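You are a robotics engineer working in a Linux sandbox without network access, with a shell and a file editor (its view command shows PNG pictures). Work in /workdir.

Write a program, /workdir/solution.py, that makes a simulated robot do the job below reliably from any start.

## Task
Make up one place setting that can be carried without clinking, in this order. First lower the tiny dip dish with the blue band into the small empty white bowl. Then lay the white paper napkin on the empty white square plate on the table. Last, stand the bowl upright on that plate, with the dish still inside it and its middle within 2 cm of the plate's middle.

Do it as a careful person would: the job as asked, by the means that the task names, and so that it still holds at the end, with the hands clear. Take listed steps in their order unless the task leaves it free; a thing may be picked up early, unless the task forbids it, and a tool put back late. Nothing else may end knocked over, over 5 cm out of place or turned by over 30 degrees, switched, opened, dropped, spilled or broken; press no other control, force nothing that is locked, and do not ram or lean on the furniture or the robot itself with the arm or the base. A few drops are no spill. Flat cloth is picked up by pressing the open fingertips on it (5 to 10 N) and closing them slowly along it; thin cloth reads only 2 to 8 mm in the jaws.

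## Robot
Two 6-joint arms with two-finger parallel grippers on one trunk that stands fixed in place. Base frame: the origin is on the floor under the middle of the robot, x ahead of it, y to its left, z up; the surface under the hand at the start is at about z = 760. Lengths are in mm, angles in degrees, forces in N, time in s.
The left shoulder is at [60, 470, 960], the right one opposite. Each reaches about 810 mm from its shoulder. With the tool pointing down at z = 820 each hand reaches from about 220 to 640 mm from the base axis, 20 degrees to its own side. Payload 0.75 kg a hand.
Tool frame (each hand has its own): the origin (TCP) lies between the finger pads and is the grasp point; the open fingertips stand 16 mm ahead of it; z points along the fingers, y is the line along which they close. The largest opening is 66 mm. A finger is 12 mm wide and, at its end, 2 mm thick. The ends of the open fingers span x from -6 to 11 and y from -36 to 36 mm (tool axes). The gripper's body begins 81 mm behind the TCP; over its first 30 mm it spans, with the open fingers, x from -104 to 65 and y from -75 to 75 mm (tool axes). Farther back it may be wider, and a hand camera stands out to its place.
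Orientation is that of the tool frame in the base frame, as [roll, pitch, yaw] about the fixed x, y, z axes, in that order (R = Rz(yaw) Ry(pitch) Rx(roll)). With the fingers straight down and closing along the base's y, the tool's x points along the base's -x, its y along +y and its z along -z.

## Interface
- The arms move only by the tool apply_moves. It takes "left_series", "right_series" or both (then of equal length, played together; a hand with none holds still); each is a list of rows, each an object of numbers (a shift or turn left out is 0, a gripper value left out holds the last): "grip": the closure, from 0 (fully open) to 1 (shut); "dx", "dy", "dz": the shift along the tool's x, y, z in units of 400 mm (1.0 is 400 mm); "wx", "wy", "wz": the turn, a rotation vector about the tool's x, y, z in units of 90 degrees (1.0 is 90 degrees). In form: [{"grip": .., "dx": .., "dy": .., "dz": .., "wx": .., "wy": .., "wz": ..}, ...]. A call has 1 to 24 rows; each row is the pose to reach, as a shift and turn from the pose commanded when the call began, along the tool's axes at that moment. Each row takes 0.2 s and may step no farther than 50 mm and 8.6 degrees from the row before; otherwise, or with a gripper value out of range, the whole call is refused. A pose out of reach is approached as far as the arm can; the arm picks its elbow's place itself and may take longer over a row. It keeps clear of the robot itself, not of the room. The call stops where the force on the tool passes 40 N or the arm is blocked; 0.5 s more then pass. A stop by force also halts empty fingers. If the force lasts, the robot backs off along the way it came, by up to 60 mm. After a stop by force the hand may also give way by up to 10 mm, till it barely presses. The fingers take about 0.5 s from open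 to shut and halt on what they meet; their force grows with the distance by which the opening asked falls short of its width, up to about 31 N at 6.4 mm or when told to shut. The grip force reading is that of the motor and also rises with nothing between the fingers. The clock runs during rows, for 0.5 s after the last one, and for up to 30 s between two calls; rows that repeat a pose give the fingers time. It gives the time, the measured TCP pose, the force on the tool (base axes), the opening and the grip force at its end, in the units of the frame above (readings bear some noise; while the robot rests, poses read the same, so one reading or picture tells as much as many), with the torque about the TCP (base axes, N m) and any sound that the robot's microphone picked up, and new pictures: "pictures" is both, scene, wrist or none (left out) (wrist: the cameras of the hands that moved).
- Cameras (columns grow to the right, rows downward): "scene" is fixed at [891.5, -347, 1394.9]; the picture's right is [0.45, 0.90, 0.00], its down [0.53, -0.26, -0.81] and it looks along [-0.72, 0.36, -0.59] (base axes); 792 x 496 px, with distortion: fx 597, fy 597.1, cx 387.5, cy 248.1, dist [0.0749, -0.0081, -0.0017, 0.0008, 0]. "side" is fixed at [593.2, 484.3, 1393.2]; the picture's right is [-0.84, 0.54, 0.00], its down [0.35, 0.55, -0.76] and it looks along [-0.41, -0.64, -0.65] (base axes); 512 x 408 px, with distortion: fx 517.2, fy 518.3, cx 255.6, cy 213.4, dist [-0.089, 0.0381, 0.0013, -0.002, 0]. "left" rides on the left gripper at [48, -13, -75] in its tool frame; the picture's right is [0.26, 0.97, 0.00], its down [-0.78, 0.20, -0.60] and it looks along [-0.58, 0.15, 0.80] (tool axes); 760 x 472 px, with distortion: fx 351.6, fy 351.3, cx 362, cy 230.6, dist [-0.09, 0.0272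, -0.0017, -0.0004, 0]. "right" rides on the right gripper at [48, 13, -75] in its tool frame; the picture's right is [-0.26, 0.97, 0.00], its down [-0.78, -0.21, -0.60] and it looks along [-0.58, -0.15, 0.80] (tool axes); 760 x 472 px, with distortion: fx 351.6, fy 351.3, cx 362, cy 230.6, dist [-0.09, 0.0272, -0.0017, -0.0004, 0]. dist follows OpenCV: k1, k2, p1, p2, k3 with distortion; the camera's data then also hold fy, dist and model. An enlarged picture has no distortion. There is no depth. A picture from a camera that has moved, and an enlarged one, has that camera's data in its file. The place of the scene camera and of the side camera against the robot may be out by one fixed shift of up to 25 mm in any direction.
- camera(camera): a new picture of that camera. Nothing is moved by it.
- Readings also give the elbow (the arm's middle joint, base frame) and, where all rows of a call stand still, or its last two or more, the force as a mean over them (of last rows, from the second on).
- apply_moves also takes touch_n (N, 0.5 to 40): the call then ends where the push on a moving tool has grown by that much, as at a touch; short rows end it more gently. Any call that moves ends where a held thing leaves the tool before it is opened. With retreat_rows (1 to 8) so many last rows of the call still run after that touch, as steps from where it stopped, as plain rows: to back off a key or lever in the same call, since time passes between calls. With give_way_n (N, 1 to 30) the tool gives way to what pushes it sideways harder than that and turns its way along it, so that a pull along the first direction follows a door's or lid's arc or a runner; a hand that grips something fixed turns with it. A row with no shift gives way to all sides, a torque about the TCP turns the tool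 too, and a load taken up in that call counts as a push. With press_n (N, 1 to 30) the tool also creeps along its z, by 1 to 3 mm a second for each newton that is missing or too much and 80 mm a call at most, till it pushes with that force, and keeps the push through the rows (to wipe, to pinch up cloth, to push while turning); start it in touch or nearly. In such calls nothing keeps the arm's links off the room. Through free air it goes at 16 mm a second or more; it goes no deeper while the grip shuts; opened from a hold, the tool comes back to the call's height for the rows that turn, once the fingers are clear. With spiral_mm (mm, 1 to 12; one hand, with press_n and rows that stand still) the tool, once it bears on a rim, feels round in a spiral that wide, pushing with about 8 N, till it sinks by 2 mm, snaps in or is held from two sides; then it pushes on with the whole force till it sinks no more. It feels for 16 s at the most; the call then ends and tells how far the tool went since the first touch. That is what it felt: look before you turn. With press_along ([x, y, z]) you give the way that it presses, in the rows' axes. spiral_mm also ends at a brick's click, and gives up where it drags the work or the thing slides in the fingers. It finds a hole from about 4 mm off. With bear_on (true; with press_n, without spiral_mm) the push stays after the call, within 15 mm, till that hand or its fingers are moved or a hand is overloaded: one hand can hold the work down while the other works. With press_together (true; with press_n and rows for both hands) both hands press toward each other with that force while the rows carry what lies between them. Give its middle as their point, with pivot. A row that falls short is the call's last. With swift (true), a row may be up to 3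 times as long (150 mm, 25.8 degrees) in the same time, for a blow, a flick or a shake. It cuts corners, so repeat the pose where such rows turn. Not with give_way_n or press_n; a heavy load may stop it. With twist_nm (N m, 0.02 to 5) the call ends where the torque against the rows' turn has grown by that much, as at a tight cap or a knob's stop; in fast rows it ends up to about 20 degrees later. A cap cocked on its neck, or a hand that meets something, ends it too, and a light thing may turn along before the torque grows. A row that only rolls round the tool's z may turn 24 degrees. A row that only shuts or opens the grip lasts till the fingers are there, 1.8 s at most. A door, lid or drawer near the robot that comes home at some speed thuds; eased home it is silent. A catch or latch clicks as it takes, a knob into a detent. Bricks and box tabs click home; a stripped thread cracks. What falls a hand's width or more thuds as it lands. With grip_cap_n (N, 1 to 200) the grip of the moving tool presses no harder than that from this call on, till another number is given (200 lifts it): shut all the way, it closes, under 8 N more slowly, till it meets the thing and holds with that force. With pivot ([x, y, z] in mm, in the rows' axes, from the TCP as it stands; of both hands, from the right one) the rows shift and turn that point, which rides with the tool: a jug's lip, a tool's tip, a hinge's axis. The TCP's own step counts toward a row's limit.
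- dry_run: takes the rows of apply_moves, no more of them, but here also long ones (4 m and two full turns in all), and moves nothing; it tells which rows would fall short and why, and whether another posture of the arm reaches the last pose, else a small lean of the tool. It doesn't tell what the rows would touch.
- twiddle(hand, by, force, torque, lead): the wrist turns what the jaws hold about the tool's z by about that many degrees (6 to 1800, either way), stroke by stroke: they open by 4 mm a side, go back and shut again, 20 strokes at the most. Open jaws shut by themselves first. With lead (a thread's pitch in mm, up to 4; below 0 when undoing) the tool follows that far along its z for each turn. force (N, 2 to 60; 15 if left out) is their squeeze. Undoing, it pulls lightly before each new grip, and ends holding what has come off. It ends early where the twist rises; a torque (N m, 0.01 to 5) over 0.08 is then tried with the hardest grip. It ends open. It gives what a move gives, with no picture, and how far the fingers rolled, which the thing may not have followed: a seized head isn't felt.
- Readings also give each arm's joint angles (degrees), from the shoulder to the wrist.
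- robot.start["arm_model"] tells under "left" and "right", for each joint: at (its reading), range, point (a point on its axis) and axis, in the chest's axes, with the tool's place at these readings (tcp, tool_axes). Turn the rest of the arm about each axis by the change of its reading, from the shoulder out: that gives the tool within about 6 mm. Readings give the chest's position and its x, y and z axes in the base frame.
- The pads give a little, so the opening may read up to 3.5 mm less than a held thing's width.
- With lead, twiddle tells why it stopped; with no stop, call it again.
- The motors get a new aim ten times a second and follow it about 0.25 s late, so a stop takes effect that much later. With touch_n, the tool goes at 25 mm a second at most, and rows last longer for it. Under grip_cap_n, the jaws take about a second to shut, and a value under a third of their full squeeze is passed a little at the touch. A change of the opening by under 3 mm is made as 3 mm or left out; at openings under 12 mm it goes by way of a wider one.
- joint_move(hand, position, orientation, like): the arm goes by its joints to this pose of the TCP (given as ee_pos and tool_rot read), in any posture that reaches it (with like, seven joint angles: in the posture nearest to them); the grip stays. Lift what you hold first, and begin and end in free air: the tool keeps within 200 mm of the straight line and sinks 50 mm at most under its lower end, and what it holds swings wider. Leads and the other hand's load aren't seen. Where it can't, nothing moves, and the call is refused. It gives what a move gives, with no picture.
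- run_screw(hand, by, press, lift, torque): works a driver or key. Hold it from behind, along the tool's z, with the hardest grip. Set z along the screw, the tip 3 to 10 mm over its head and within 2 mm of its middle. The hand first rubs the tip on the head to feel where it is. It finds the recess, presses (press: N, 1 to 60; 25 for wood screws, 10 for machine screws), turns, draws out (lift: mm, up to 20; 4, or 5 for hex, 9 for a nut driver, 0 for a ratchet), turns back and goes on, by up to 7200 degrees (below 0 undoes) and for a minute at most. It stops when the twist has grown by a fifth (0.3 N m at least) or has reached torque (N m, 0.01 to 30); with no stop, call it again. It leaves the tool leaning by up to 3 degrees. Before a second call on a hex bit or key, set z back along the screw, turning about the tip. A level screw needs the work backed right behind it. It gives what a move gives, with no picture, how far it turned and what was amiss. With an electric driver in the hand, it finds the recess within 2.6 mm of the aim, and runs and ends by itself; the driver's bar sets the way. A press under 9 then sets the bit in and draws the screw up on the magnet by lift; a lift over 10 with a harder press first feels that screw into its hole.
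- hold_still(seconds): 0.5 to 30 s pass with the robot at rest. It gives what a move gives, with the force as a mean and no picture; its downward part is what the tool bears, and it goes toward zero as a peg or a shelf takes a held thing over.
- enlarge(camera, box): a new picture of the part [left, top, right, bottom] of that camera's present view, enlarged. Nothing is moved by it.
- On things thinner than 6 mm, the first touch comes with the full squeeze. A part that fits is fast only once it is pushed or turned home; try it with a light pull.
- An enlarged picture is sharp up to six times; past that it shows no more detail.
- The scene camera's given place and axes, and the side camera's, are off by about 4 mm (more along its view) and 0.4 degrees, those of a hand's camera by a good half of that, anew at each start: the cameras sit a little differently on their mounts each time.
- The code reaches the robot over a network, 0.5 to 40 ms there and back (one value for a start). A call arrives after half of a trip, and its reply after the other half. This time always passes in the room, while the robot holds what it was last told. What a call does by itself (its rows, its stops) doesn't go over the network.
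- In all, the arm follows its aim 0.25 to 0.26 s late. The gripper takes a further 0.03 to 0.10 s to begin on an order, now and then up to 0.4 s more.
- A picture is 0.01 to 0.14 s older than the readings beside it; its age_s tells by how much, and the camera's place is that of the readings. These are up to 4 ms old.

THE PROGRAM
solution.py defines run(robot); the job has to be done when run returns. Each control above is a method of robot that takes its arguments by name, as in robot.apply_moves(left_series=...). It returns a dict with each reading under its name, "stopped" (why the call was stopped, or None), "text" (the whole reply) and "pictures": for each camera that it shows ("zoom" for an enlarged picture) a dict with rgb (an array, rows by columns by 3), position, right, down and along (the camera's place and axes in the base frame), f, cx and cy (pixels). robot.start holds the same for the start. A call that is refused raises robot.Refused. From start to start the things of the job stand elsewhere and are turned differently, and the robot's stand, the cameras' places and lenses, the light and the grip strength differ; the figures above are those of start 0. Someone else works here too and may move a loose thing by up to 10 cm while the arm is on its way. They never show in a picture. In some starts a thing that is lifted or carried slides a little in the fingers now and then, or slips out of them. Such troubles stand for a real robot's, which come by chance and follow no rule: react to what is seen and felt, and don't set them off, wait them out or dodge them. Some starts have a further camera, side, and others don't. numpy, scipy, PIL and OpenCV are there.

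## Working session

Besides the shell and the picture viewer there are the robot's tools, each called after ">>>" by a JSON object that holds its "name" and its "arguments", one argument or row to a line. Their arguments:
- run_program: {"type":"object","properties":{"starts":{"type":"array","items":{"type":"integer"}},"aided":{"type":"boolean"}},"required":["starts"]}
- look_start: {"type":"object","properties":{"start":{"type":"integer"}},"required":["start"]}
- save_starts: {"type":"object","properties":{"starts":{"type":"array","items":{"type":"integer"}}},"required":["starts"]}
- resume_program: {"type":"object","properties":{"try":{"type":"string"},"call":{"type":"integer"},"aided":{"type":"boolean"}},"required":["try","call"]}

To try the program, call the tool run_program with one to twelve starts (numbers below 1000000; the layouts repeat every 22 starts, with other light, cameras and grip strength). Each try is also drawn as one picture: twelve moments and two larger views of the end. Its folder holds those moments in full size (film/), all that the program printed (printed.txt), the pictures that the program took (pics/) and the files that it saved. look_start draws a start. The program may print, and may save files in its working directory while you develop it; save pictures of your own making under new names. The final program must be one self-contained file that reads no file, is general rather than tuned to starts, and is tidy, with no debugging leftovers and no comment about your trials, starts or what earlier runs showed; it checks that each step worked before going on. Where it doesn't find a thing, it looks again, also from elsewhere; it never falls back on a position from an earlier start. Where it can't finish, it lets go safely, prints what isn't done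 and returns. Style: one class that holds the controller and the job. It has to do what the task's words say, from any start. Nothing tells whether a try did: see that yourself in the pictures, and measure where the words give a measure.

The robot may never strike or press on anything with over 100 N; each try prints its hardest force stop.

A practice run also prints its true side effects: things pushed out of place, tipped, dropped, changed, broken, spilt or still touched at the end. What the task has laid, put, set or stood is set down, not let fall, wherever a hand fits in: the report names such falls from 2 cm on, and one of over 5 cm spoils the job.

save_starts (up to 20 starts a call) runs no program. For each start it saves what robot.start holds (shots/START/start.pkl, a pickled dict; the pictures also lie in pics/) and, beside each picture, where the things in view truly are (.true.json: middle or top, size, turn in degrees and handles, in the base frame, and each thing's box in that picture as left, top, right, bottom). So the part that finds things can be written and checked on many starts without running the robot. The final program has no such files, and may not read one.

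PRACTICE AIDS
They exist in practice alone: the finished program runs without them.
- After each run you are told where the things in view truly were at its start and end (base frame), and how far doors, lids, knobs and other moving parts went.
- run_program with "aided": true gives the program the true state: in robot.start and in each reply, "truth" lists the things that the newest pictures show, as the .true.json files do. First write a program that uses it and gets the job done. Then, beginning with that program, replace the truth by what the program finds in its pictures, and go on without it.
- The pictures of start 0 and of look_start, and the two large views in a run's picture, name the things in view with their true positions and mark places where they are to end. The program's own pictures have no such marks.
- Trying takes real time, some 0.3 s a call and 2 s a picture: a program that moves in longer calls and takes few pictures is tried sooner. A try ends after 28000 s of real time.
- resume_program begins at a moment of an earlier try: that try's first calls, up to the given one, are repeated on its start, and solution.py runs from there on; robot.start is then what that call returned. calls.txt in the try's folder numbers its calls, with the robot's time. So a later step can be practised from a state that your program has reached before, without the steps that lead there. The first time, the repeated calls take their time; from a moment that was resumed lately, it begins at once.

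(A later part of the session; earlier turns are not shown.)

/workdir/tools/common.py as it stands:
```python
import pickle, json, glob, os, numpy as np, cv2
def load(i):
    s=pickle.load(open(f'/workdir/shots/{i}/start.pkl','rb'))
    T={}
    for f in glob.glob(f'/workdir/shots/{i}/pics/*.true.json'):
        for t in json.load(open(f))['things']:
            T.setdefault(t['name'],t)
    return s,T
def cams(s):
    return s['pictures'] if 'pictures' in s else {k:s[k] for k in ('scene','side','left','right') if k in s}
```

View /workdir/view/scenes0.png

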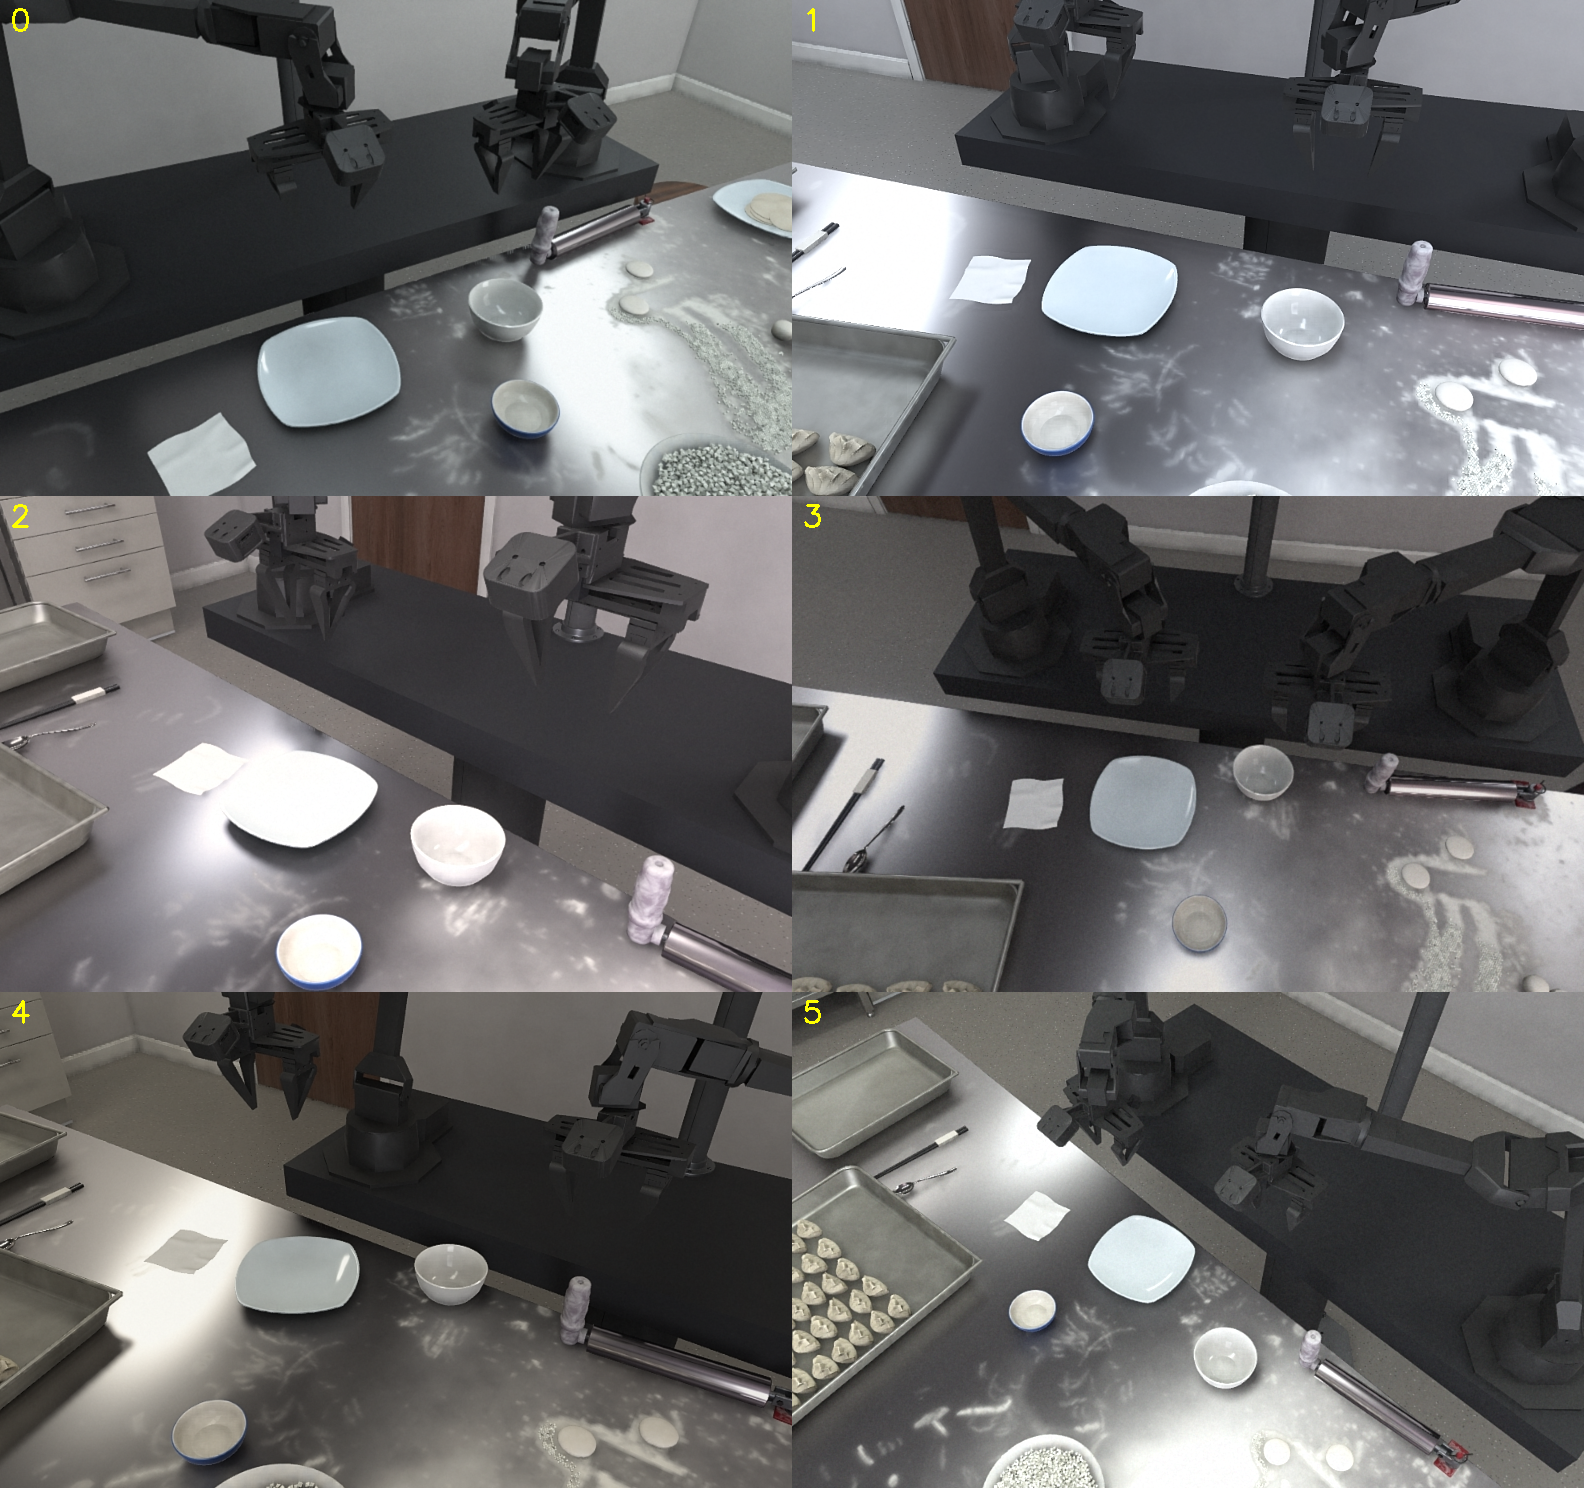

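View /workdir/view/scenes1.png

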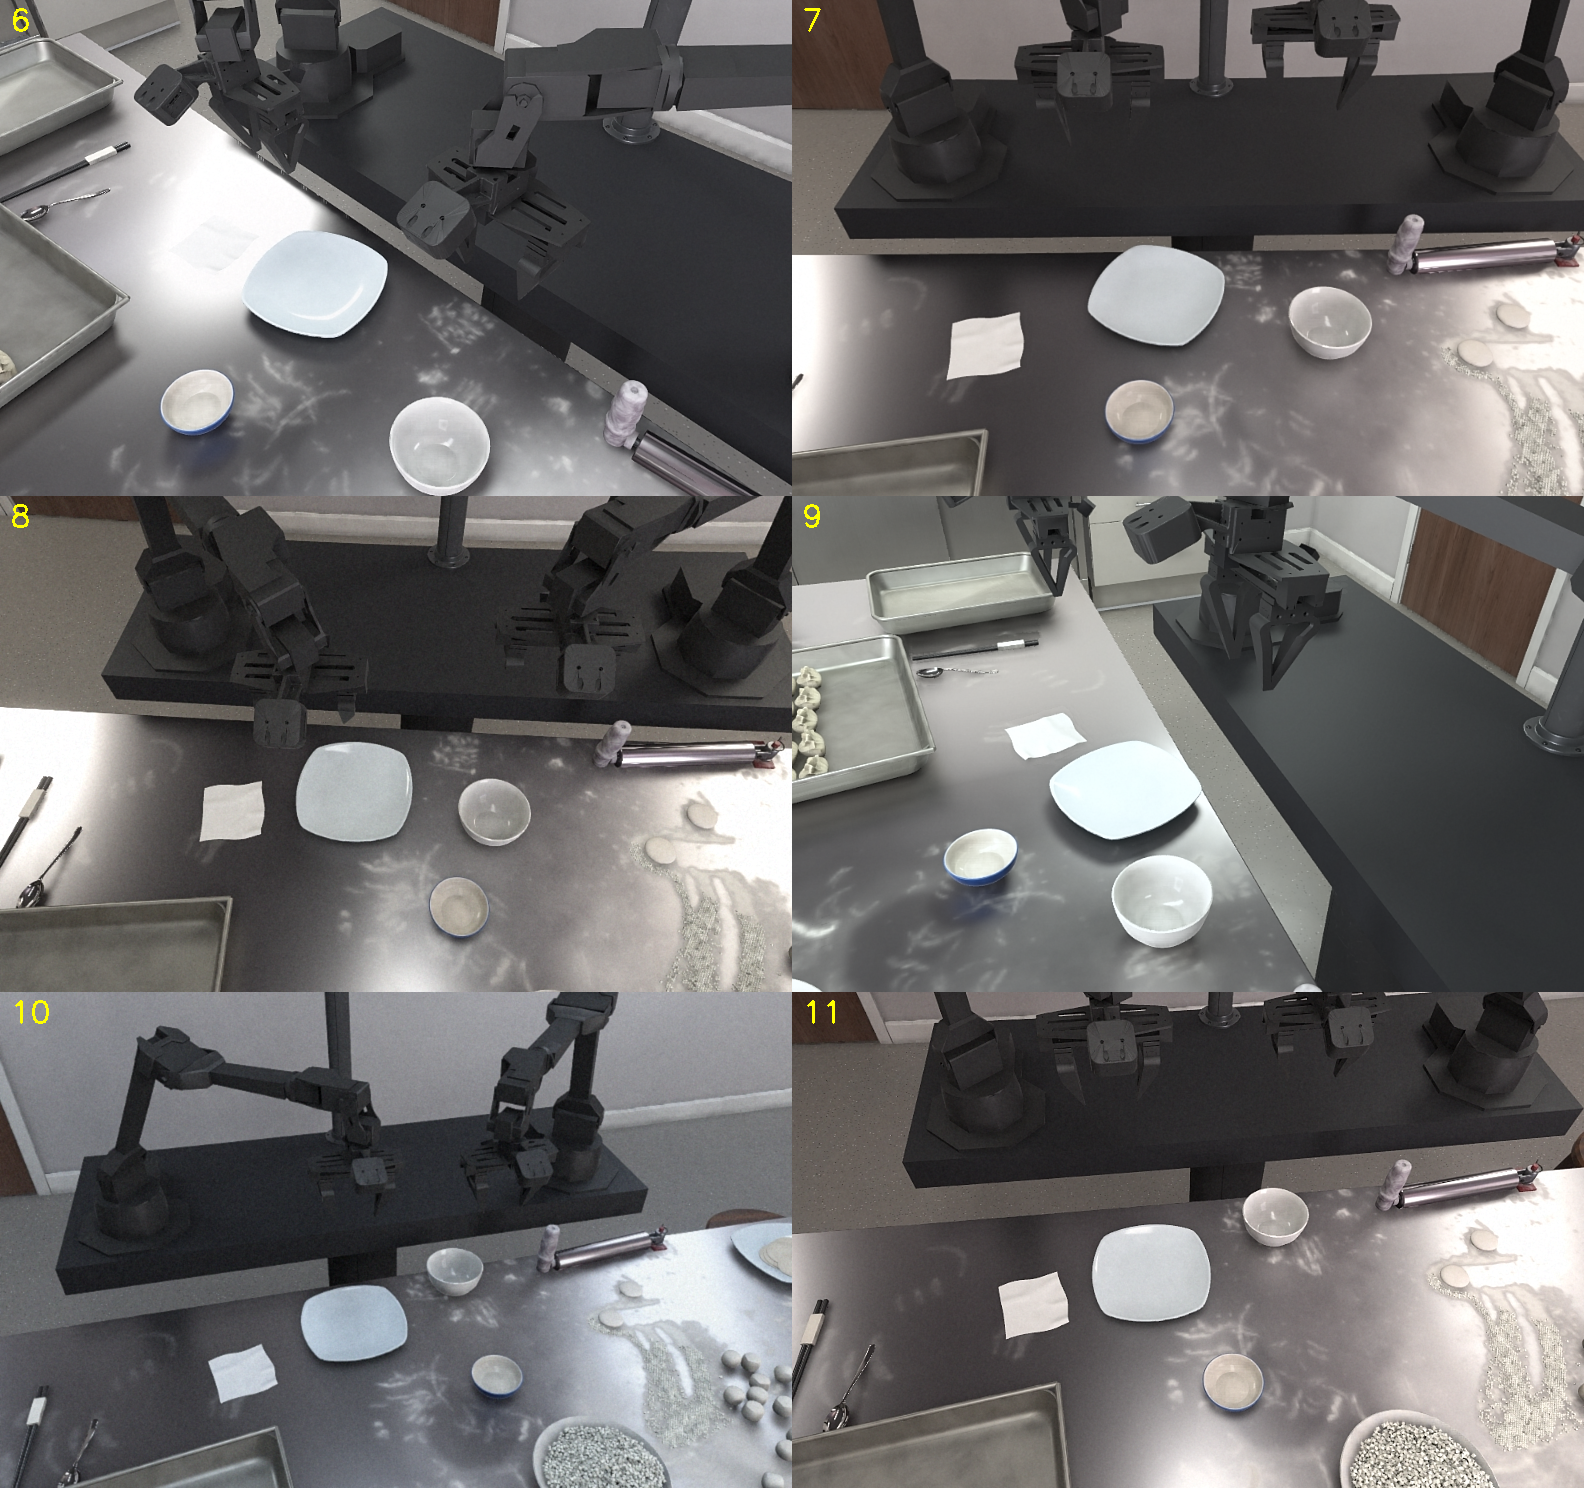

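```bash
cd /workdir; ls . view tools
```

```text
.:
pics
shots
start0
tools
view

tools:
common.py

view:
scenes0.png
scenes1.png
scenes2.png
scenes3.png
```

```bash
cd /workdir; cat > tools/explib.py <<'E'
import numpy as np, cv2, pickle, json
from scipy.spatial.transform import Rotation as Rot
np.set_printoptions(precision=1,suppress=True,linewidth=160)
def rpy(a): return Rot.from_euler('xyz',a,degrees=True).as_matrix()
def rv(v): return Rot.from_rotvec(v,degrees=True).as_matrix()
def ang(R): return Rot.from_matrix(R).as_rotvec(degrees=True)
DOWN=np.diag([-1.,1,-1])
class X:
    def __init__(s,robot):
        s.r=robot; s.last=robot.start; s.cmd={h:s.pose(h) for h in('left','right')}; s.n=0
        s.truth={}; s.upd(robot.start)
    def upd(s,rep):
        if 'left_ee_pos' in rep: s.last=rep
        t=rep.get('truth')
        if t:
            if isinstance(t,dict): t=t.get('things',[])
            for x in t: s.truth[x['name']]=x
        return rep
    def pose(s,h): return np.array(s.last[h+'_ee_pos'],float),rpy(s.last[h+'_tool_rot'])
    def move(s,h,p,R=None,grip=None,step=30,astep=7,hold=0,say=True,**kw):
        p0,R0=s.cmd[h]; p=np.array(p,float); R=R0 if R is None else R
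        n=max(1,int(np.ceil(max(np.linalg.norm(p-p0)/step,np.linalg.norm(ang(R0.T@R))/astep))))
        way=[(p0+(p-p0)*k/n,R0@rv(ang(R0.T@R)*k/n)) for k in range(1,n+1)]+[(p,R)]*hold
        while way:
            part,way=way[:24],way[24:]
            p0,R0=s.cmd[h]; rows=[]
            for q,Q in part:
                d=R0.T@(q-p0)/400; w=ang(R0.T@Q)/90
                row=dict(zip(('dx','dy','dz','wx','wy','wz'),map(float,[*d,*w])))
                if grip is not None: row['grip']=grip
                rows.append(row)
            rep=s.upd(s.r.apply_moves(**{h+'_series':rows},**kw))
            s.cmd[h]=part[-1]
            if rep['stopped']:
                print('STOP',rep['stopped']); print(rep['text'][:600]); s.cmd[h]=s.pose(h); break
        if say: s.say(h,p,R)
        return rep
    def say(s,h,p=None,R=None):
        q,Q=s.pose(h)
        if p is None: p,R=s.cmd[h]
        print(f"t={s.last['t']:.1f} {h} at",q,'err',q-p,'rot err',ang(Q@R.T),'F',np.array(s.last[h+'_wrist_force']),'w',s.last[h+'_grip_width'],'gf',s.last[h+'_gripper_force'])
    def snap(s,cam,name,box=None):
        rep=s.upd(s.r.enlarge(camera=cam,box=box) if box else s.r.camera(camera=cam))
        pics=rep.get('pictures',rep); pic=pics['zoom'] if box else pics[cam]
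        cv2.imwrite(name+'.png',pic['rgb'][:,:,::-1])
        pickle.dump(dict(pic=pic,truth=dict(s.truth),last={k:v for k,v in s.last.items() if k not in('pictures','scene','side','left','right','zoom')}),open(name+'.pkl','wb'))
        return pic
    def tr(s,*names):
        for n in names:
            t=s.truth.get(n); print('   truth',n,{k:v for k,v in t.items() if k not in('name','box')} if t else None)
def project(pic,P):
    P=np.atleast_2d(P)-pic['position']; x=P@pic['right']/(P@pic['along']); y=P@pic['down']/(P@pic['along'])
    k1,k2,p1,p2,k3=pic.get('dist',np.zeros(5)); r2=x*x+y*y; g=1+k1*r2+k2*r2*r2
    return np.c_[pic['f']*(x*g+2*p1*x*y+p2*(r2+2*x*x))+pic['cx'],pic.get('fy',pic['f'])*(y*g+p1*(r2+2*y*y)+2*p2*x*y)+pic['cy']]
def grasp_frame(az,tilt,side=1):
    """az: heading (deg) from grip point to the object's middle; fingers lean that way by tilt"""
    u=np.array([np.cos(np.radians(az)),np.sin(np.radians(az)),0]); a=np.radians(tilt)
    z=u*np.sin(a)+np.array([0,0,-np.cos(a)]); y=side*(u*np.cos(a)+np.array([0,0,np.sin(a)]))
    return np.c_[np.cross(y,z),y,z]
E
cat > /tmp/body.py <<'E'
def run(robot):
    x=X(robot)
    print(robot.start.keys()); print(type(robot.start['truth']))
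    sc=robot.start['pictures']['scene']
    for n,f in(('dip dish','dish'),('small bowl','bowl'),('paper napkin','nap')):
        u,v=project(sc,np.array(x.truth[n]['centre']))[0]
        x.snap('scene','z_'+f,[int(u-60),int(v-45),int(u+60),min(495,int(v+45))])
    print(x.r.camera(camera='left')['text'])
    # small steps to see the friction
    p,R=x.cmd['right']
    for d in ([0,0,-2],[0,0,-4],[0,0,-6],[0,0,-10],[0,0,-30],[0,0,-28],[0,0,-26],[0,0,-20],[0,0,0],[2,0,0],[4,0,0],[6,0,0],[20,0,0],[18,0,0],[16,0,0],[10,0,0],[0,0,0]):
        x.move('right',p+d)
    # low look at bowl and dish with the right camera, and at the left fingers
    x.move('left',[400,20,900],DOWN)
    x.move('right',[380,-200,900],rv([0,0,90])@DOWN)
    x.snap('right','r1')
    x.move('right',[380,-130,860],rv([25,0,0])@rv([0,0,90])@DOWN)
    x.snap('right','r2')
    x.move('left',[400,20,900],rv([0,0,-90])@DOWN)
    x.snap('right','r3')
    x.move('left',[400,20,900],grip=1,hold=3)
    x.snap('right','r4'); x.snap('left','l4'); x.snap('scene','s4')
    print(x.last['text'])
E
cat tools/explib.py /tmp/body.py > solution.py
```

```text
(no output)
```

>>> {"name": "run_program", "arguments": {
  "starts": [0],
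  "aided": true
}}

```text
start 0: the program ran to its end; ended at 23 s after 32 calls; force stops 0; side effects: none; picture: runs/003_start0/film.png
truly, at the start (base frame, mm): dip dish middle [514.0, 39.0, 775.0], turned -154.0 degrees; small bowl middle [364.0, 113.0, 788.0], turned -164.0 degrees; paper napkin middle [390.0, -340.0, 761.0], its own corners [[329.0, -305.0, 760.0], [349.0, -397.0, 760.0], [445.0, -379.0, 760.0], [427.0, -286.0, 761.0]], 100% lying open; plate at the table edge middle [335.0, -156.0, 770.0], turned 84.0 degrees; wrapper roller handle middle [259.0, 270.0, 817.0], turned to -0.0 degrees (shut 0.0, open 30.0); dough disc middle [412.0, 328.0, 765.0]; wrapper roller middle [241.0, 394.0, 780.0], turned to 0.0 degrees (shut 0.0, open 360.0); dough disc middle [347.0, 405.0, 765.0]
truly, at the end (base frame, mm): dip dish middle [514.0, 39.0, 775.0], turned -154.0 degrees; small bowl middle [364.0, 113.0, 788.0], turned -164.0 degrees; paper napkin middle [390.0, -340.0, 761.0], its own corners [[329.0, -305.0, 760.0], [349.0, -397.0, 760.0], [445.0, -379.0, 760.0], [427.0, -286.0, 761.0]], 100% lying open; plate at the table edge middle [335.0, -156.0, 770.0], turned 84.0 degrees; wrapper roller handle middle [259.0, 270.0, 817.0], turned to -0.0 degrees (shut 0.0, open 30.0); dough disc middle [412.0, 328.0, 765.0]; flour bowl middle [727.0, 133.0, 790.0], turned -90.0 degrees; dough disc middle [347.0, 405.0, 765.0]; wrapper roller middle [241.0, 394.0, 780.0], turned to 0.0 degrees (shut 0.0, open 360.0)
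truly, parts that move: wrapper roller handle turns from 0 (shut) to 30 (open) degrees: -0 at the start, -0 to -0 on the way, -0 at the end; wrapper roller turns from 0 (shut) to 360 (open) degrees: 0 at the start, 0 to 0 on the way, 0 at the end
.   0.1  0. ] F [ -8.6 -10.3  -6.6] w 66.1 gf 0.0
t=6.6 right at [ 326.1 -137.3 1020.2] err [-0.7 -1.2 -3.7] rot err [-0.3  0.4  0. ] F [-6.1 -7.3 -6.8] w 66.1 gf 0.0
t=7.3 right at [ 327.2 -136.5 1022.9] err [-1.6 -0.4 -1. ] rot err [-0.   0.1  0. ] F [-9.2 -8.6 -7. ] w 66.1 gf 0.0
t=8.0 right at [ 328.6 -136.6 1024.3] err [-2.2 -0.5  0.4] rot err [ 0.1  0.  -0. ] F [ -9.  -10.   -7.2] w 66.1 gf 0.1
t=8.7 right at [ 330.5 -136.4 1027.2] err [-2.3 -0.3  3.3] rot err [ 0.4 -0.2 -0. ] F [-10.5 -12.   -6.6] w 66.1 gf 0.1
t=9.4 right at [ 344.3 -136.5 1026.9] err [-2.5 -0.4  3. ] rot err [ 0.4 -0.3 -0.1] F [-10.5 -11.8  -6.5] w 66.1 gf 0.1
t=10.1 right at [ 345.1 -136.5 1027. ] err [ 0.3 -0.4  3.1] rot err [ 0.4 -0.2 -0.1] F [-5.1 -6.1 -3.4] w 66.1 gf 0.1
t=10.8 right at [ 344.2 -136.2 1026.4] err [ 1.4 -0.1  2.5] rot err [ 0.3 -0.2 -0. ] F [6.2 5.7 4.7] w 66.1 gf 0.1
t=11.5 right at [ 338.1 -135.8 1020.2] err [ 1.3  0.3 -3.7] rot err [-0.5  0.5  0. ] F [10.3 11.2  5.4] w 66.1 gf 0.1
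t=12.2 right at [ 329.1 -134.6 1016.2] err [ 2.3  1.5 -7.7] rot err [-0.9  0.8  0.1] F [12.6 13.3  4.5] w 66.1 gf 0.1
t=13.9 left at [400.7  22.8 903.2] err [0.7 2.8 3.2] rot err [ 0.2 -0.  -0.2] F [-17.6  25.3  -5.4] w 66.1 gf 0.0
t=17.0 right at [ 380.5 -197.9  907.2] err [0.5 2.1 7.2] rot err [ 0.7 -0.4 -0.1] F [2.6 1.7 5.7] w 66.1 gf 0.1
t=18.3 right at [ 381.4 -127.8  868.2] err [1.4 2.2 8.2] rot err [ 0.2 -0.5  0.6] F [2.  2.2 6.5] w 66.1 gf 0.0
t=21.6 left at [409.3  25.8 901.6] err [9.3 5.8 1.6] rot err [-0.3 -0.4  4. ] F [ 14.9 -11.    4.3] w 66.1 gf 0.1
t=23.4 left at [409.   27.1 901.2] err [9.  7.1 1.2] rot err [ 0.2 -0.3  3.5] F [1.6 5.4 1.1] w 0.0 gf 24.1
t: 23.4
left_ee_pos: [409.0, 27.1, 901.2]
left_tool_rot: [179.7, -0.2, 93.5]
left_wrist_force: [1.6, 5.4, 1.1]
left_mean force: [0.78, 5.97, 0.61]
left_wrist_torque: [0.19, 0.81, 0.62]
left_grip_width: 0.0
left_gripper_force: 24.1
left_joint angles: [51.9, 48.5, 0.0, 44.1, -0.3, 87.5, -34.7]
left_elbow: [223.0, 262.0, 1114.1]
right_ee_pos: [377.1, -126.2, 864.3]
right_tool_rot: [-178.9, 25.2, -86.9]
right_wrist_force: [0.0, 1.9, 4.7]
right_mean force: [-0.86, 1.86, 4.83]
right_wrist_torque: [-0.17, -0.39, 0.5]
right_grip_width: 66.1
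right_gripper_force: 0.2
right_joint angles: [39.2, 21.3, 0.0, 103.8, 29.5, 42.4, -73.6]
right_elbow: [187.9, -366.0, 1217.9]
left joints allow a turn about the tool's z of: [130.0, -210.0]
chest position: [0.1, 0.0, 960.0]
chest axes: [[1.0, 0.0, 0.0], [0.0, 1.0, 0.0], [0.0, 0.0, 1.0]]
```

```bash
cd /workdir/runs/003_start0; ls . pics; head -c 2500 printed.txt; python3 -c "
import cv2,numpy as np
a=[cv2.imread(n+'.png') for n in ('z_dish','z_bowl','z_nap')]; print([i.shape for i in a])
a=[cv2.resize(i,(506,380)) for i in a]
b=[cv2.imread(n+'.png') for n in ('r1','r2','r3','r4')]
cv2.imwrite('/workdir/view/a.png',np.vstack([np.pad(np.hstack(a),((0,0),(0,2),(0,0))),np.hstack(b[:2]),np.hstack(b[2:])]))"
```

```text
.:
calls.txt
film
film.png
l4.pkl
l4.png
pics
printed.txt
r1.pkl
r1.png
r2.pkl
r2.png
r3.pkl
r3.png
r4.pkl
r4.png
s4.pkl
s4.png
solution.py
z_bowl.pkl
z_bowl.png
z_dish.pkl
z_dish.png
z_nap.pkl
z_nap.png

pics:
000_left.json
000_left.png
000_right.json
000_right.png
000_scene.json
000_scene.png
000_side.json
000_side.png
001_zoom.json
001_zoom.png
002_zoom.json
002_zoom.png
003_zoom.json
003_zoom.png
004_left.json
004_left.png
027_right.json
027_right.png
029_right.json
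029_right.png
031_right.json
031_right.png
034_right.json
034_right.png
035_left.json
035_left.png
036_scene.json
036_scene.png
dict_keys(['stopped', 'text', 't', 'left_ee_pos', 'left_tool_rot', 'left_wrist_force', 'left_wrist_torque', 'left_grip_width', 'left_gripper_force', 'left_joint angles', 'left_elbow', 'right_ee_pos', 'right_tool_rot', 'right_wrist_force', 'right_wrist_torque', 'right_grip_width', 'right_gripper_force', 'right_joint angles', 'right_elbow', 'chest position', 'chest axes', 'truth', 'pictures', 'arm_model'])
<class 'list'>
taken
t=0.9 right at [ 326.7 -135.9 1023.9] err [-0.1  0.2  2. ] rot err [ 0.1  0.1 -0. ] F [0.9 1.6 0.8] w 66.1 gf 0.2
t=1.7 right at [ 326.8 -136.2 1023.2] err [ 0.  -0.1  3.3] rot err [-0.   0.1  0. ] F [5.  6.  6.1] w 66.1 gf 0.0
t=2.4 right at [ 326.7 -136.3 1021.5] err [-0.1 -0.2  3.6] rot err [-0.   0.1  0. ] F [3.9 5.1 6.1] w 66.1 gf 0.0
t=3.1 right at [ 326.8 -136.2 1017.6] err [ 0.  -0.1  3.7] rot err [ 0.2  0.  -0. ] F [3.7 5.9 5.9] w 66.1 gf 0.2
t=3.8 right at [ 327.2 -136.1 1001.5] err [0.4 0.  7.6] rot err [ 0.5 -0.3 -0. ] F [1.6 1.9 6.5] w 66.1 gf 0.0
t=4.5 right at [ 327.2 -136.  1001. ] err [0.4 0.1 5.1] rot err [ 0.5 -0.3 -0. ] F [0.3 1.  3.1] w 66.1 gf 0.1
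t=5.2 right at [ 327.1 -136.6 1000.9] err [ 0.3 -0.5  3. ] rot err [ 0.4 -0.2 -0. ] F [-4.9 -6.6 -1.7] w 66.1 gf 0.0
t=5.9 right at [ 326.3 -137.6 1004.4] err [-0.5 -1.5  0.5] rot err [-0.   0.1  0. ] F [ -8.6 -10.3  -6.6] w 66.1 gf 0.0
t=6.6 right at [ 326.1 -137.3 1020.2] err [-0.7 -1.2 -3.7] rot err [-0.3  0.4  0. ] F [-6.1 -7.3 -6.8] w 66.1 gf 0.0
t=7.3 right at [ 327.2 -136.5 1022.9] err [-1.6 -0.4 -1. ] rot err [-0.   0.1  0. ] F [-9.2 -8.6 -7. ] w 66.1 gf 0.0
t=8.0 right at [ 328.6 -136.6 1024.3] err [-2.2 -0.5  0.4] rot err [ 0.1  0.  -0. ] F [ -9.  -10.   -7.2] w 66.1 gf 0.1
t=8.7 right at [ 330.5 -136.4 1027.2] err [-2.3 -0.3  3.3] rot err [ 0.4 -0.2 -0. ] F [-10.5 -12.   -6.6] w 66.1 gf 0.1
t=9.4 right at [ 344.3 -136.5 1026.9] err [-2.5 -0.4  3. ] rot err [ 0.4 -0.3 -0.1] F [-10.5 -11.8  -6.5] w 66.1 gf 0.1
t=10.1 right at [ 345.1 -136.5 1027. ] err [ 0.3 -0.4  3.1] rot err [ 0.4 -0.2 -0.1] F [-5.1 -6.1 -3.4] w 66.1 gf 0.1
t=10.8 right at [ 344.2 -136.2 1026.4] err [ 1.4 -0.1  2.5] rot err [ 0.3 -0.2 -0. ] F [6.2 5.7 4.7] w 66.1 gf 0.1
t=11.5 right at [ 338.1 -135.8 1020.2] err [ 1.3  0.3 -3.7] rot err [-0.5  0.5  0. ] F [10.3 11.2  5.4] w 66.1 gf 0.1
t=12.2 right at [ 329.1 -134.6 1016.2] err [ 2.3  1.5 -7.7] rot err [-0.9  0.8  0.1] F [12.6 13.3  4.5] w 66.1 gf 0.1
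t=13.9 left at [400.7  22.8 903.2] err [0.7 2.8 3.2] rot err [ 0.2 -0.  -0.2] F [-17.6  25.3 [(498, 792, 3), (498, 792, 3), (498, 792, 3)]
```

View /workdir/view/a.png

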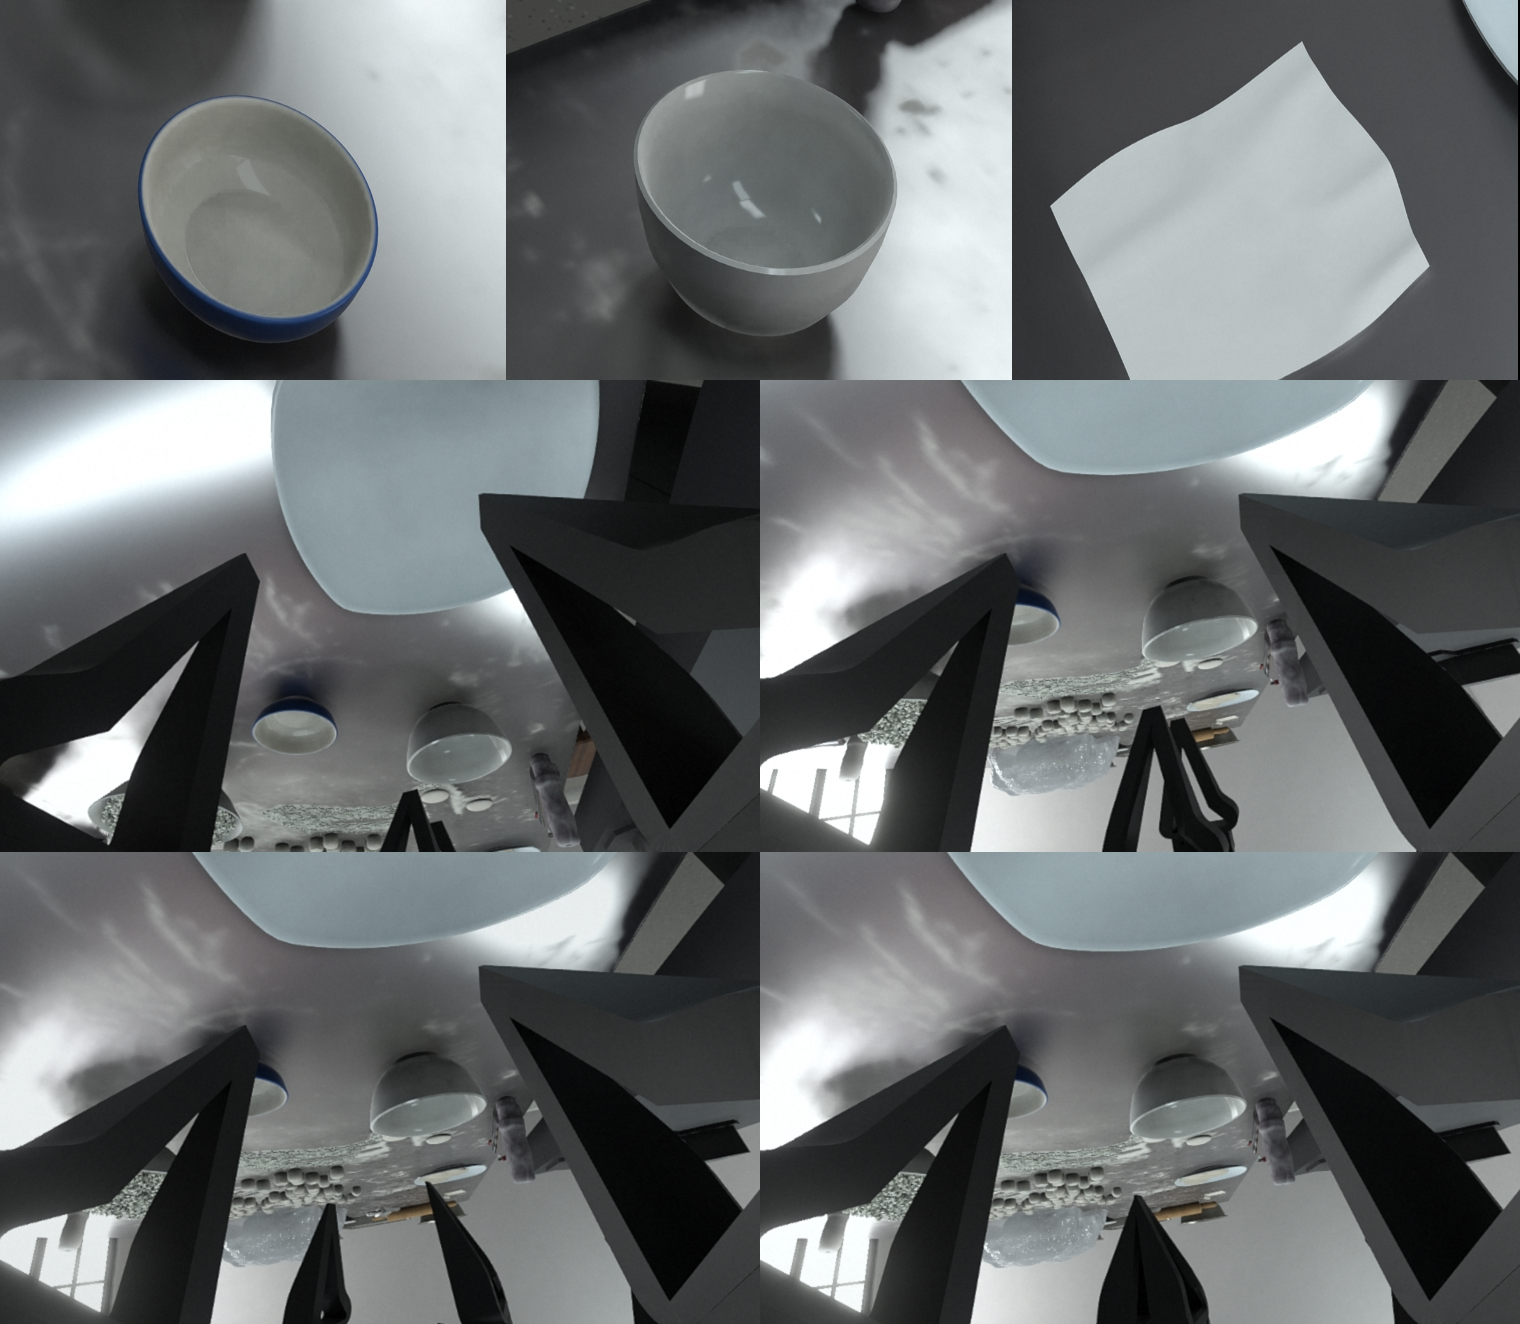

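```bash
cd /workdir/tools; cat > ov.py <<'E'
from common import *
from explib import project
def circ(c,r,z,n=90):
    a=np.linspace(0,2*np.pi,n,endpoint=False); return np.c_[c[0]+r*np.cos(a),c[1]+r*np.sin(a),np.full(n,z)]
if __name__=='__main__':
  for i in range(0,24):
    s,T=load(i); out=f'{i:2d} '
    for cam in ('scene','side','left','right'):
        pic=cams(s).get(cam)
        if pic is None: continue
        out+=' | '+cam
        for t in json.load(open(f'/workdir/shots/{i}/pics/000_{cam}.true.json'))['things']:
            if t['name'] in('dip dish','small bowl'):
                r=t['size'][0]/2; P=np.vstack([circ(t['centre'],r,t['foot_top_z'][1]),circ(t['centre'],r*.5,760)])
                uv=project(pic,P); b=np.r_[uv.min(0),uv.max(0)]; d=np.array(t['box'])-b
                dist=np.linalg.norm(pic['position']-t['centre'])
                out+=' (%.0f,%.0f)'%((d[0]+d[2])/2*dist/pic['f'],(d[1]+d[3])/2*dist/pic['f'])
    print(out)
E
python3 ov.py; python3 -c "
from common import *
print([i for i in range(40) if 'side' not in cams(load(i)[0])])
for i in range(0,40,4): c=cams(load(i)[0]); print([ (k,round(c[k]['f']),c[k]['rgb'].shape[:2]) for k in c], c['side']['position'])
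"
```

```text
[]
[('scene', 597, (496, 792)), ('right', 352, (472, 760)), ('left', 352, (472, 760)), ('side', 517, (408, 512))] [ 593.2  484.3 1393.2]
[('scene', 659, (496, 792)), ('right', 352, (472, 760)), ('left', 352, (472, 760)), ('side', 434, (408, 512))] [1014.8 -694.9 1419.3]
[('scene', 541, (496, 792)), ('right', 352, (472, 760)), ('left', 352, (472, 760)), ('side', 517, (408, 512))] [1094.6 -731.7 2083.8]
[('scene', 489, (496, 792)), ('right', 352, (472, 760)), ('left', 352, (472, 760)), ('side', 459, (408, 512))] [ 792.1 -573.6 1318.6]
[('scene', 629, (496, 792)), ('right', 352, (472, 760)), ('left', 352, (472, 760)), ('side', 460, (408, 512))] [ 759.9  645.8 1740.3]
[('scene', 659, (496, 792)), ('right', 352, (472, 760)), ('left', 352, (472, 760)), ('side', 462, (408, 512))] [ 885.9 -467.7 1397.9]
[('scene', 515, (496, 792)), ('right', 352, (472, 760)), ('left', 352, (472, 760)), ('side', 476, (408, 512))] [ 659.7  416.2 1488.7]
[('scene', 593, (496, 792)), ('right', 352, (472, 760)), ('left', 352, (472, 760)), ('side', 517, (408, 512))] [ 807.5 -599.4 1820.1]
[('scene', 526, (496, 792)), ('right', 352, (472, 760)), ('left', 352, (472, 760)), ('side', 517, (408, 512))] [ 938.8 -821.2 1488. ]
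[('scene', 528, (496, 792)), ('right', 352, (472, 760)), ('left', 352, (472, 760)), ('side', 517, (408, 512))] [1284.4 -616.9 2212.2]Traceback (most recent call last):
  File "/workdir/tools/ov.py", line 15, in <module>
    uv=project(pic,P); b=np.r_[uv.min(0),uv.max(0)]; d=np.array(t['box'])-b
                                                                ~^^^^^^^
KeyError: 'box'
```

```bash
cd /workdir/tools; sed -i "s/if t\['name'\] in('dip dish','small bowl'):/if t['name'] in('dip dish','small bowl') and 'box' in t:/" ov.py; python3 ov.py; python3 -c "
from common import *
for part in range(2):
    ims=[]
    for i in range(part*12,part*12+12):
        s,T=load(i); im=cams(s)['side']['rgb'][:,:,::-1].copy()
        cv2.putText(im,str(i),(10,30),0,1,(0,255,255),2); ims.append(cv2.resize(im,(400,319),interpolation=cv2.INTER_AREA))
    cv2.imwrite(f'../view/sides{part}.png',np.vstack([np.hstack(ims[j*4:j*4+4]) for j in range(3)]))
"
```

```text
 0  | scene (-2,17) (-2,12) | side (-10,-0) (-9,-1) | left (-8,-12) (-10,-7) | right (-43,42)
 1  | scene (25,-1) (27,-2) | side (-1,-10) (2,-12) | left (-37,-1) (-9,1) | right (26,-3) (-35,-14)
 2  | scene (-11,9) (-9,4) | side (-2,14) (-3,10) | left (27,17) (1,41) | right (-106,82)
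 3  | scene (-2,22) (1,19) | side (-1,16) (1,14) | left (10,2) (-11,60) | right (-50,6) (-100,155)
 4  | scene (6,5) (8,1) | side (14,2) (15,2) | left (12,-1) (70,156) | right (-27,13)
 5  | scene (7,-2) (12,-0) | side (13,-5) (9,-2) | left (-16,-19) | right (11,1) (-136,54)
 6  | scene (3,12) (6,14) | side (10,2) (9,2) | left (-13,20) (1,-7) | right (-14,11) (-274,91)
 7  | scene (9,13) (8,10) | side (1,5) (4,5) | left (8,-9) | right (-1,9) (-26,42)
 8  | scene (2,6) (1,8) | side (-1,21) (-5,20) | left (12,10) (9,13) | right (-109,103)
 9  | scene (3,5) (5,7) | side (18,6) (17,2) | left (-1,-23) | right (22,-45)
10  | scene (-12,1) (-10,-1) | side (-12,1) (-14,-1) | left (-4,-11) (5,76) | right (-45,134)
11  | scene (-9,-21) (-14,-18) | side (-9,1) (-10,1) | left (-8,7) (-17,0) | right (-37,0) (-20,86)
12  | scene (-7,11) (-8,11) | side (-0,7) (-2,5) | left (-14,-19) (-2,9) | right (70,17) (-13,37)
13  | scene (7,-4) (6,-2) | side (-4,-12) (-5,-10) | left (7,16) | right (-13,20) (-15,-13)
14  | scene (4,-18) (4,-16) | side (11,3) (13,5) | left (9,4) | right
15  | scene (4,-13) (4,-14) | side (-1,-7) (-2,-9) | left (3,9) (5,16) | right (-131,148)
16  | scene (25,4) (26,1) | side (3,11) (4,11) | left | right (25,-50)
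17  | scene (2,18) (6,18) | side (-13,-4) (-13,-3) | left (13,18) | right (-15,-19) (-27,-68)
18  | scene (-7,-7) (-6,-7) | side (-5,9) (-8,8) | left (17,-3) (-4,85) | right (-11,-29)
19  | scene (13,4) (11,-0) | side (-6,10) (-6,9) | left | right (1,45)
20  | scene (-8,-11) (-11,-12) | side (-4,11) (-6,4) | left (29,5) (13,5) | right (-39,17) (-56,31)
21  | scene (-12,-7) (-13,-7) | side (-8,15) (-7,9) | left (22,6) (7,8) | right (20,-6) (-56,36)
22  | scene (6,12) (5,10) | side (-8,9) (-7,6) | left (-28,-14) (-14,-3) | right (-50,38)
23  | scene (-11,6) (-8,3) | side (-6,7) (-4,4) | left (-52,-9) (-12,-2) | right (1,-3) (-180,117)
```

View /workdir/view/sides0.png

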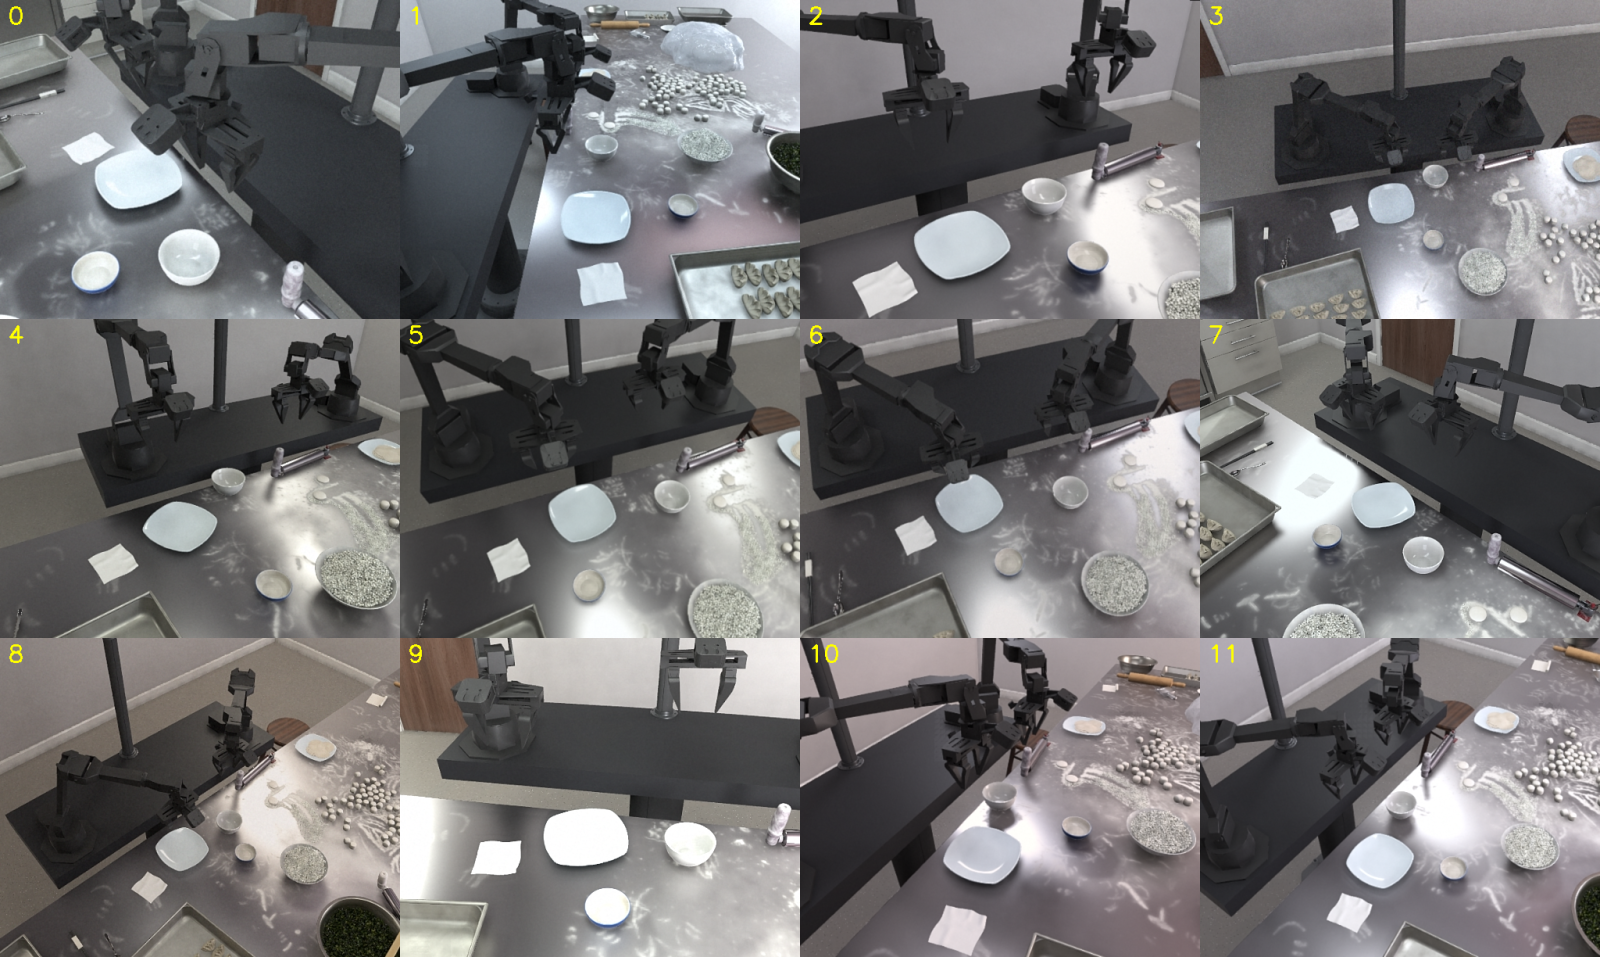

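```bash
cd /workdir; cat > /tmp/body.py <<'E'
def run(robot):
    x=X(robot)
    def zoom(cam,n,f,w):
        pic=x.snap(cam,'w_'+f)
        t=x.truth[n]; b=t.get('box'); print(n,b)
        u,v=(b[0]+b[2])/2,(b[1]+b[3])/2; w=max(b[2]-b[0],64)*.75
        x.snap(cam,'z_'+f,[int(max(0,u-w)),int(max(0,v-w*.62)),int(min(759,u+w)),int(min(471,v+w*.62))])
    x.move('left',[330,300,1000],DOWN)
    x.move('right',[400,-200,900],rv([0,0,90])@DOWN)
    x.move('right',[400,-80,850],rv([0,0,5])@rv([38,0,0])@rv([0,0,90])@DOWN)
    zoom('right','small bowl','bowl',0)
    x.move('right',[490,-140,850],rv([0,0,5])@rv([38,0,0])@rv([0,0,90])@DOWN)
    x.move('right',[510,-140,820])
    zoom('right','dip dish','dish',0)
    x.move('right',[490,-140,900])
    x.move('right',[350,-380,900],rv([0,0,0])@rv([30,0,0])@rv([0,0,90])@DOWN)
    x.move('right',[350,-380,830])
    zoom('right','plate at the table edge','plate',0)
E
cat tools/explib.py /tmp/body.py > solution.py
```

```text
(no output)
```

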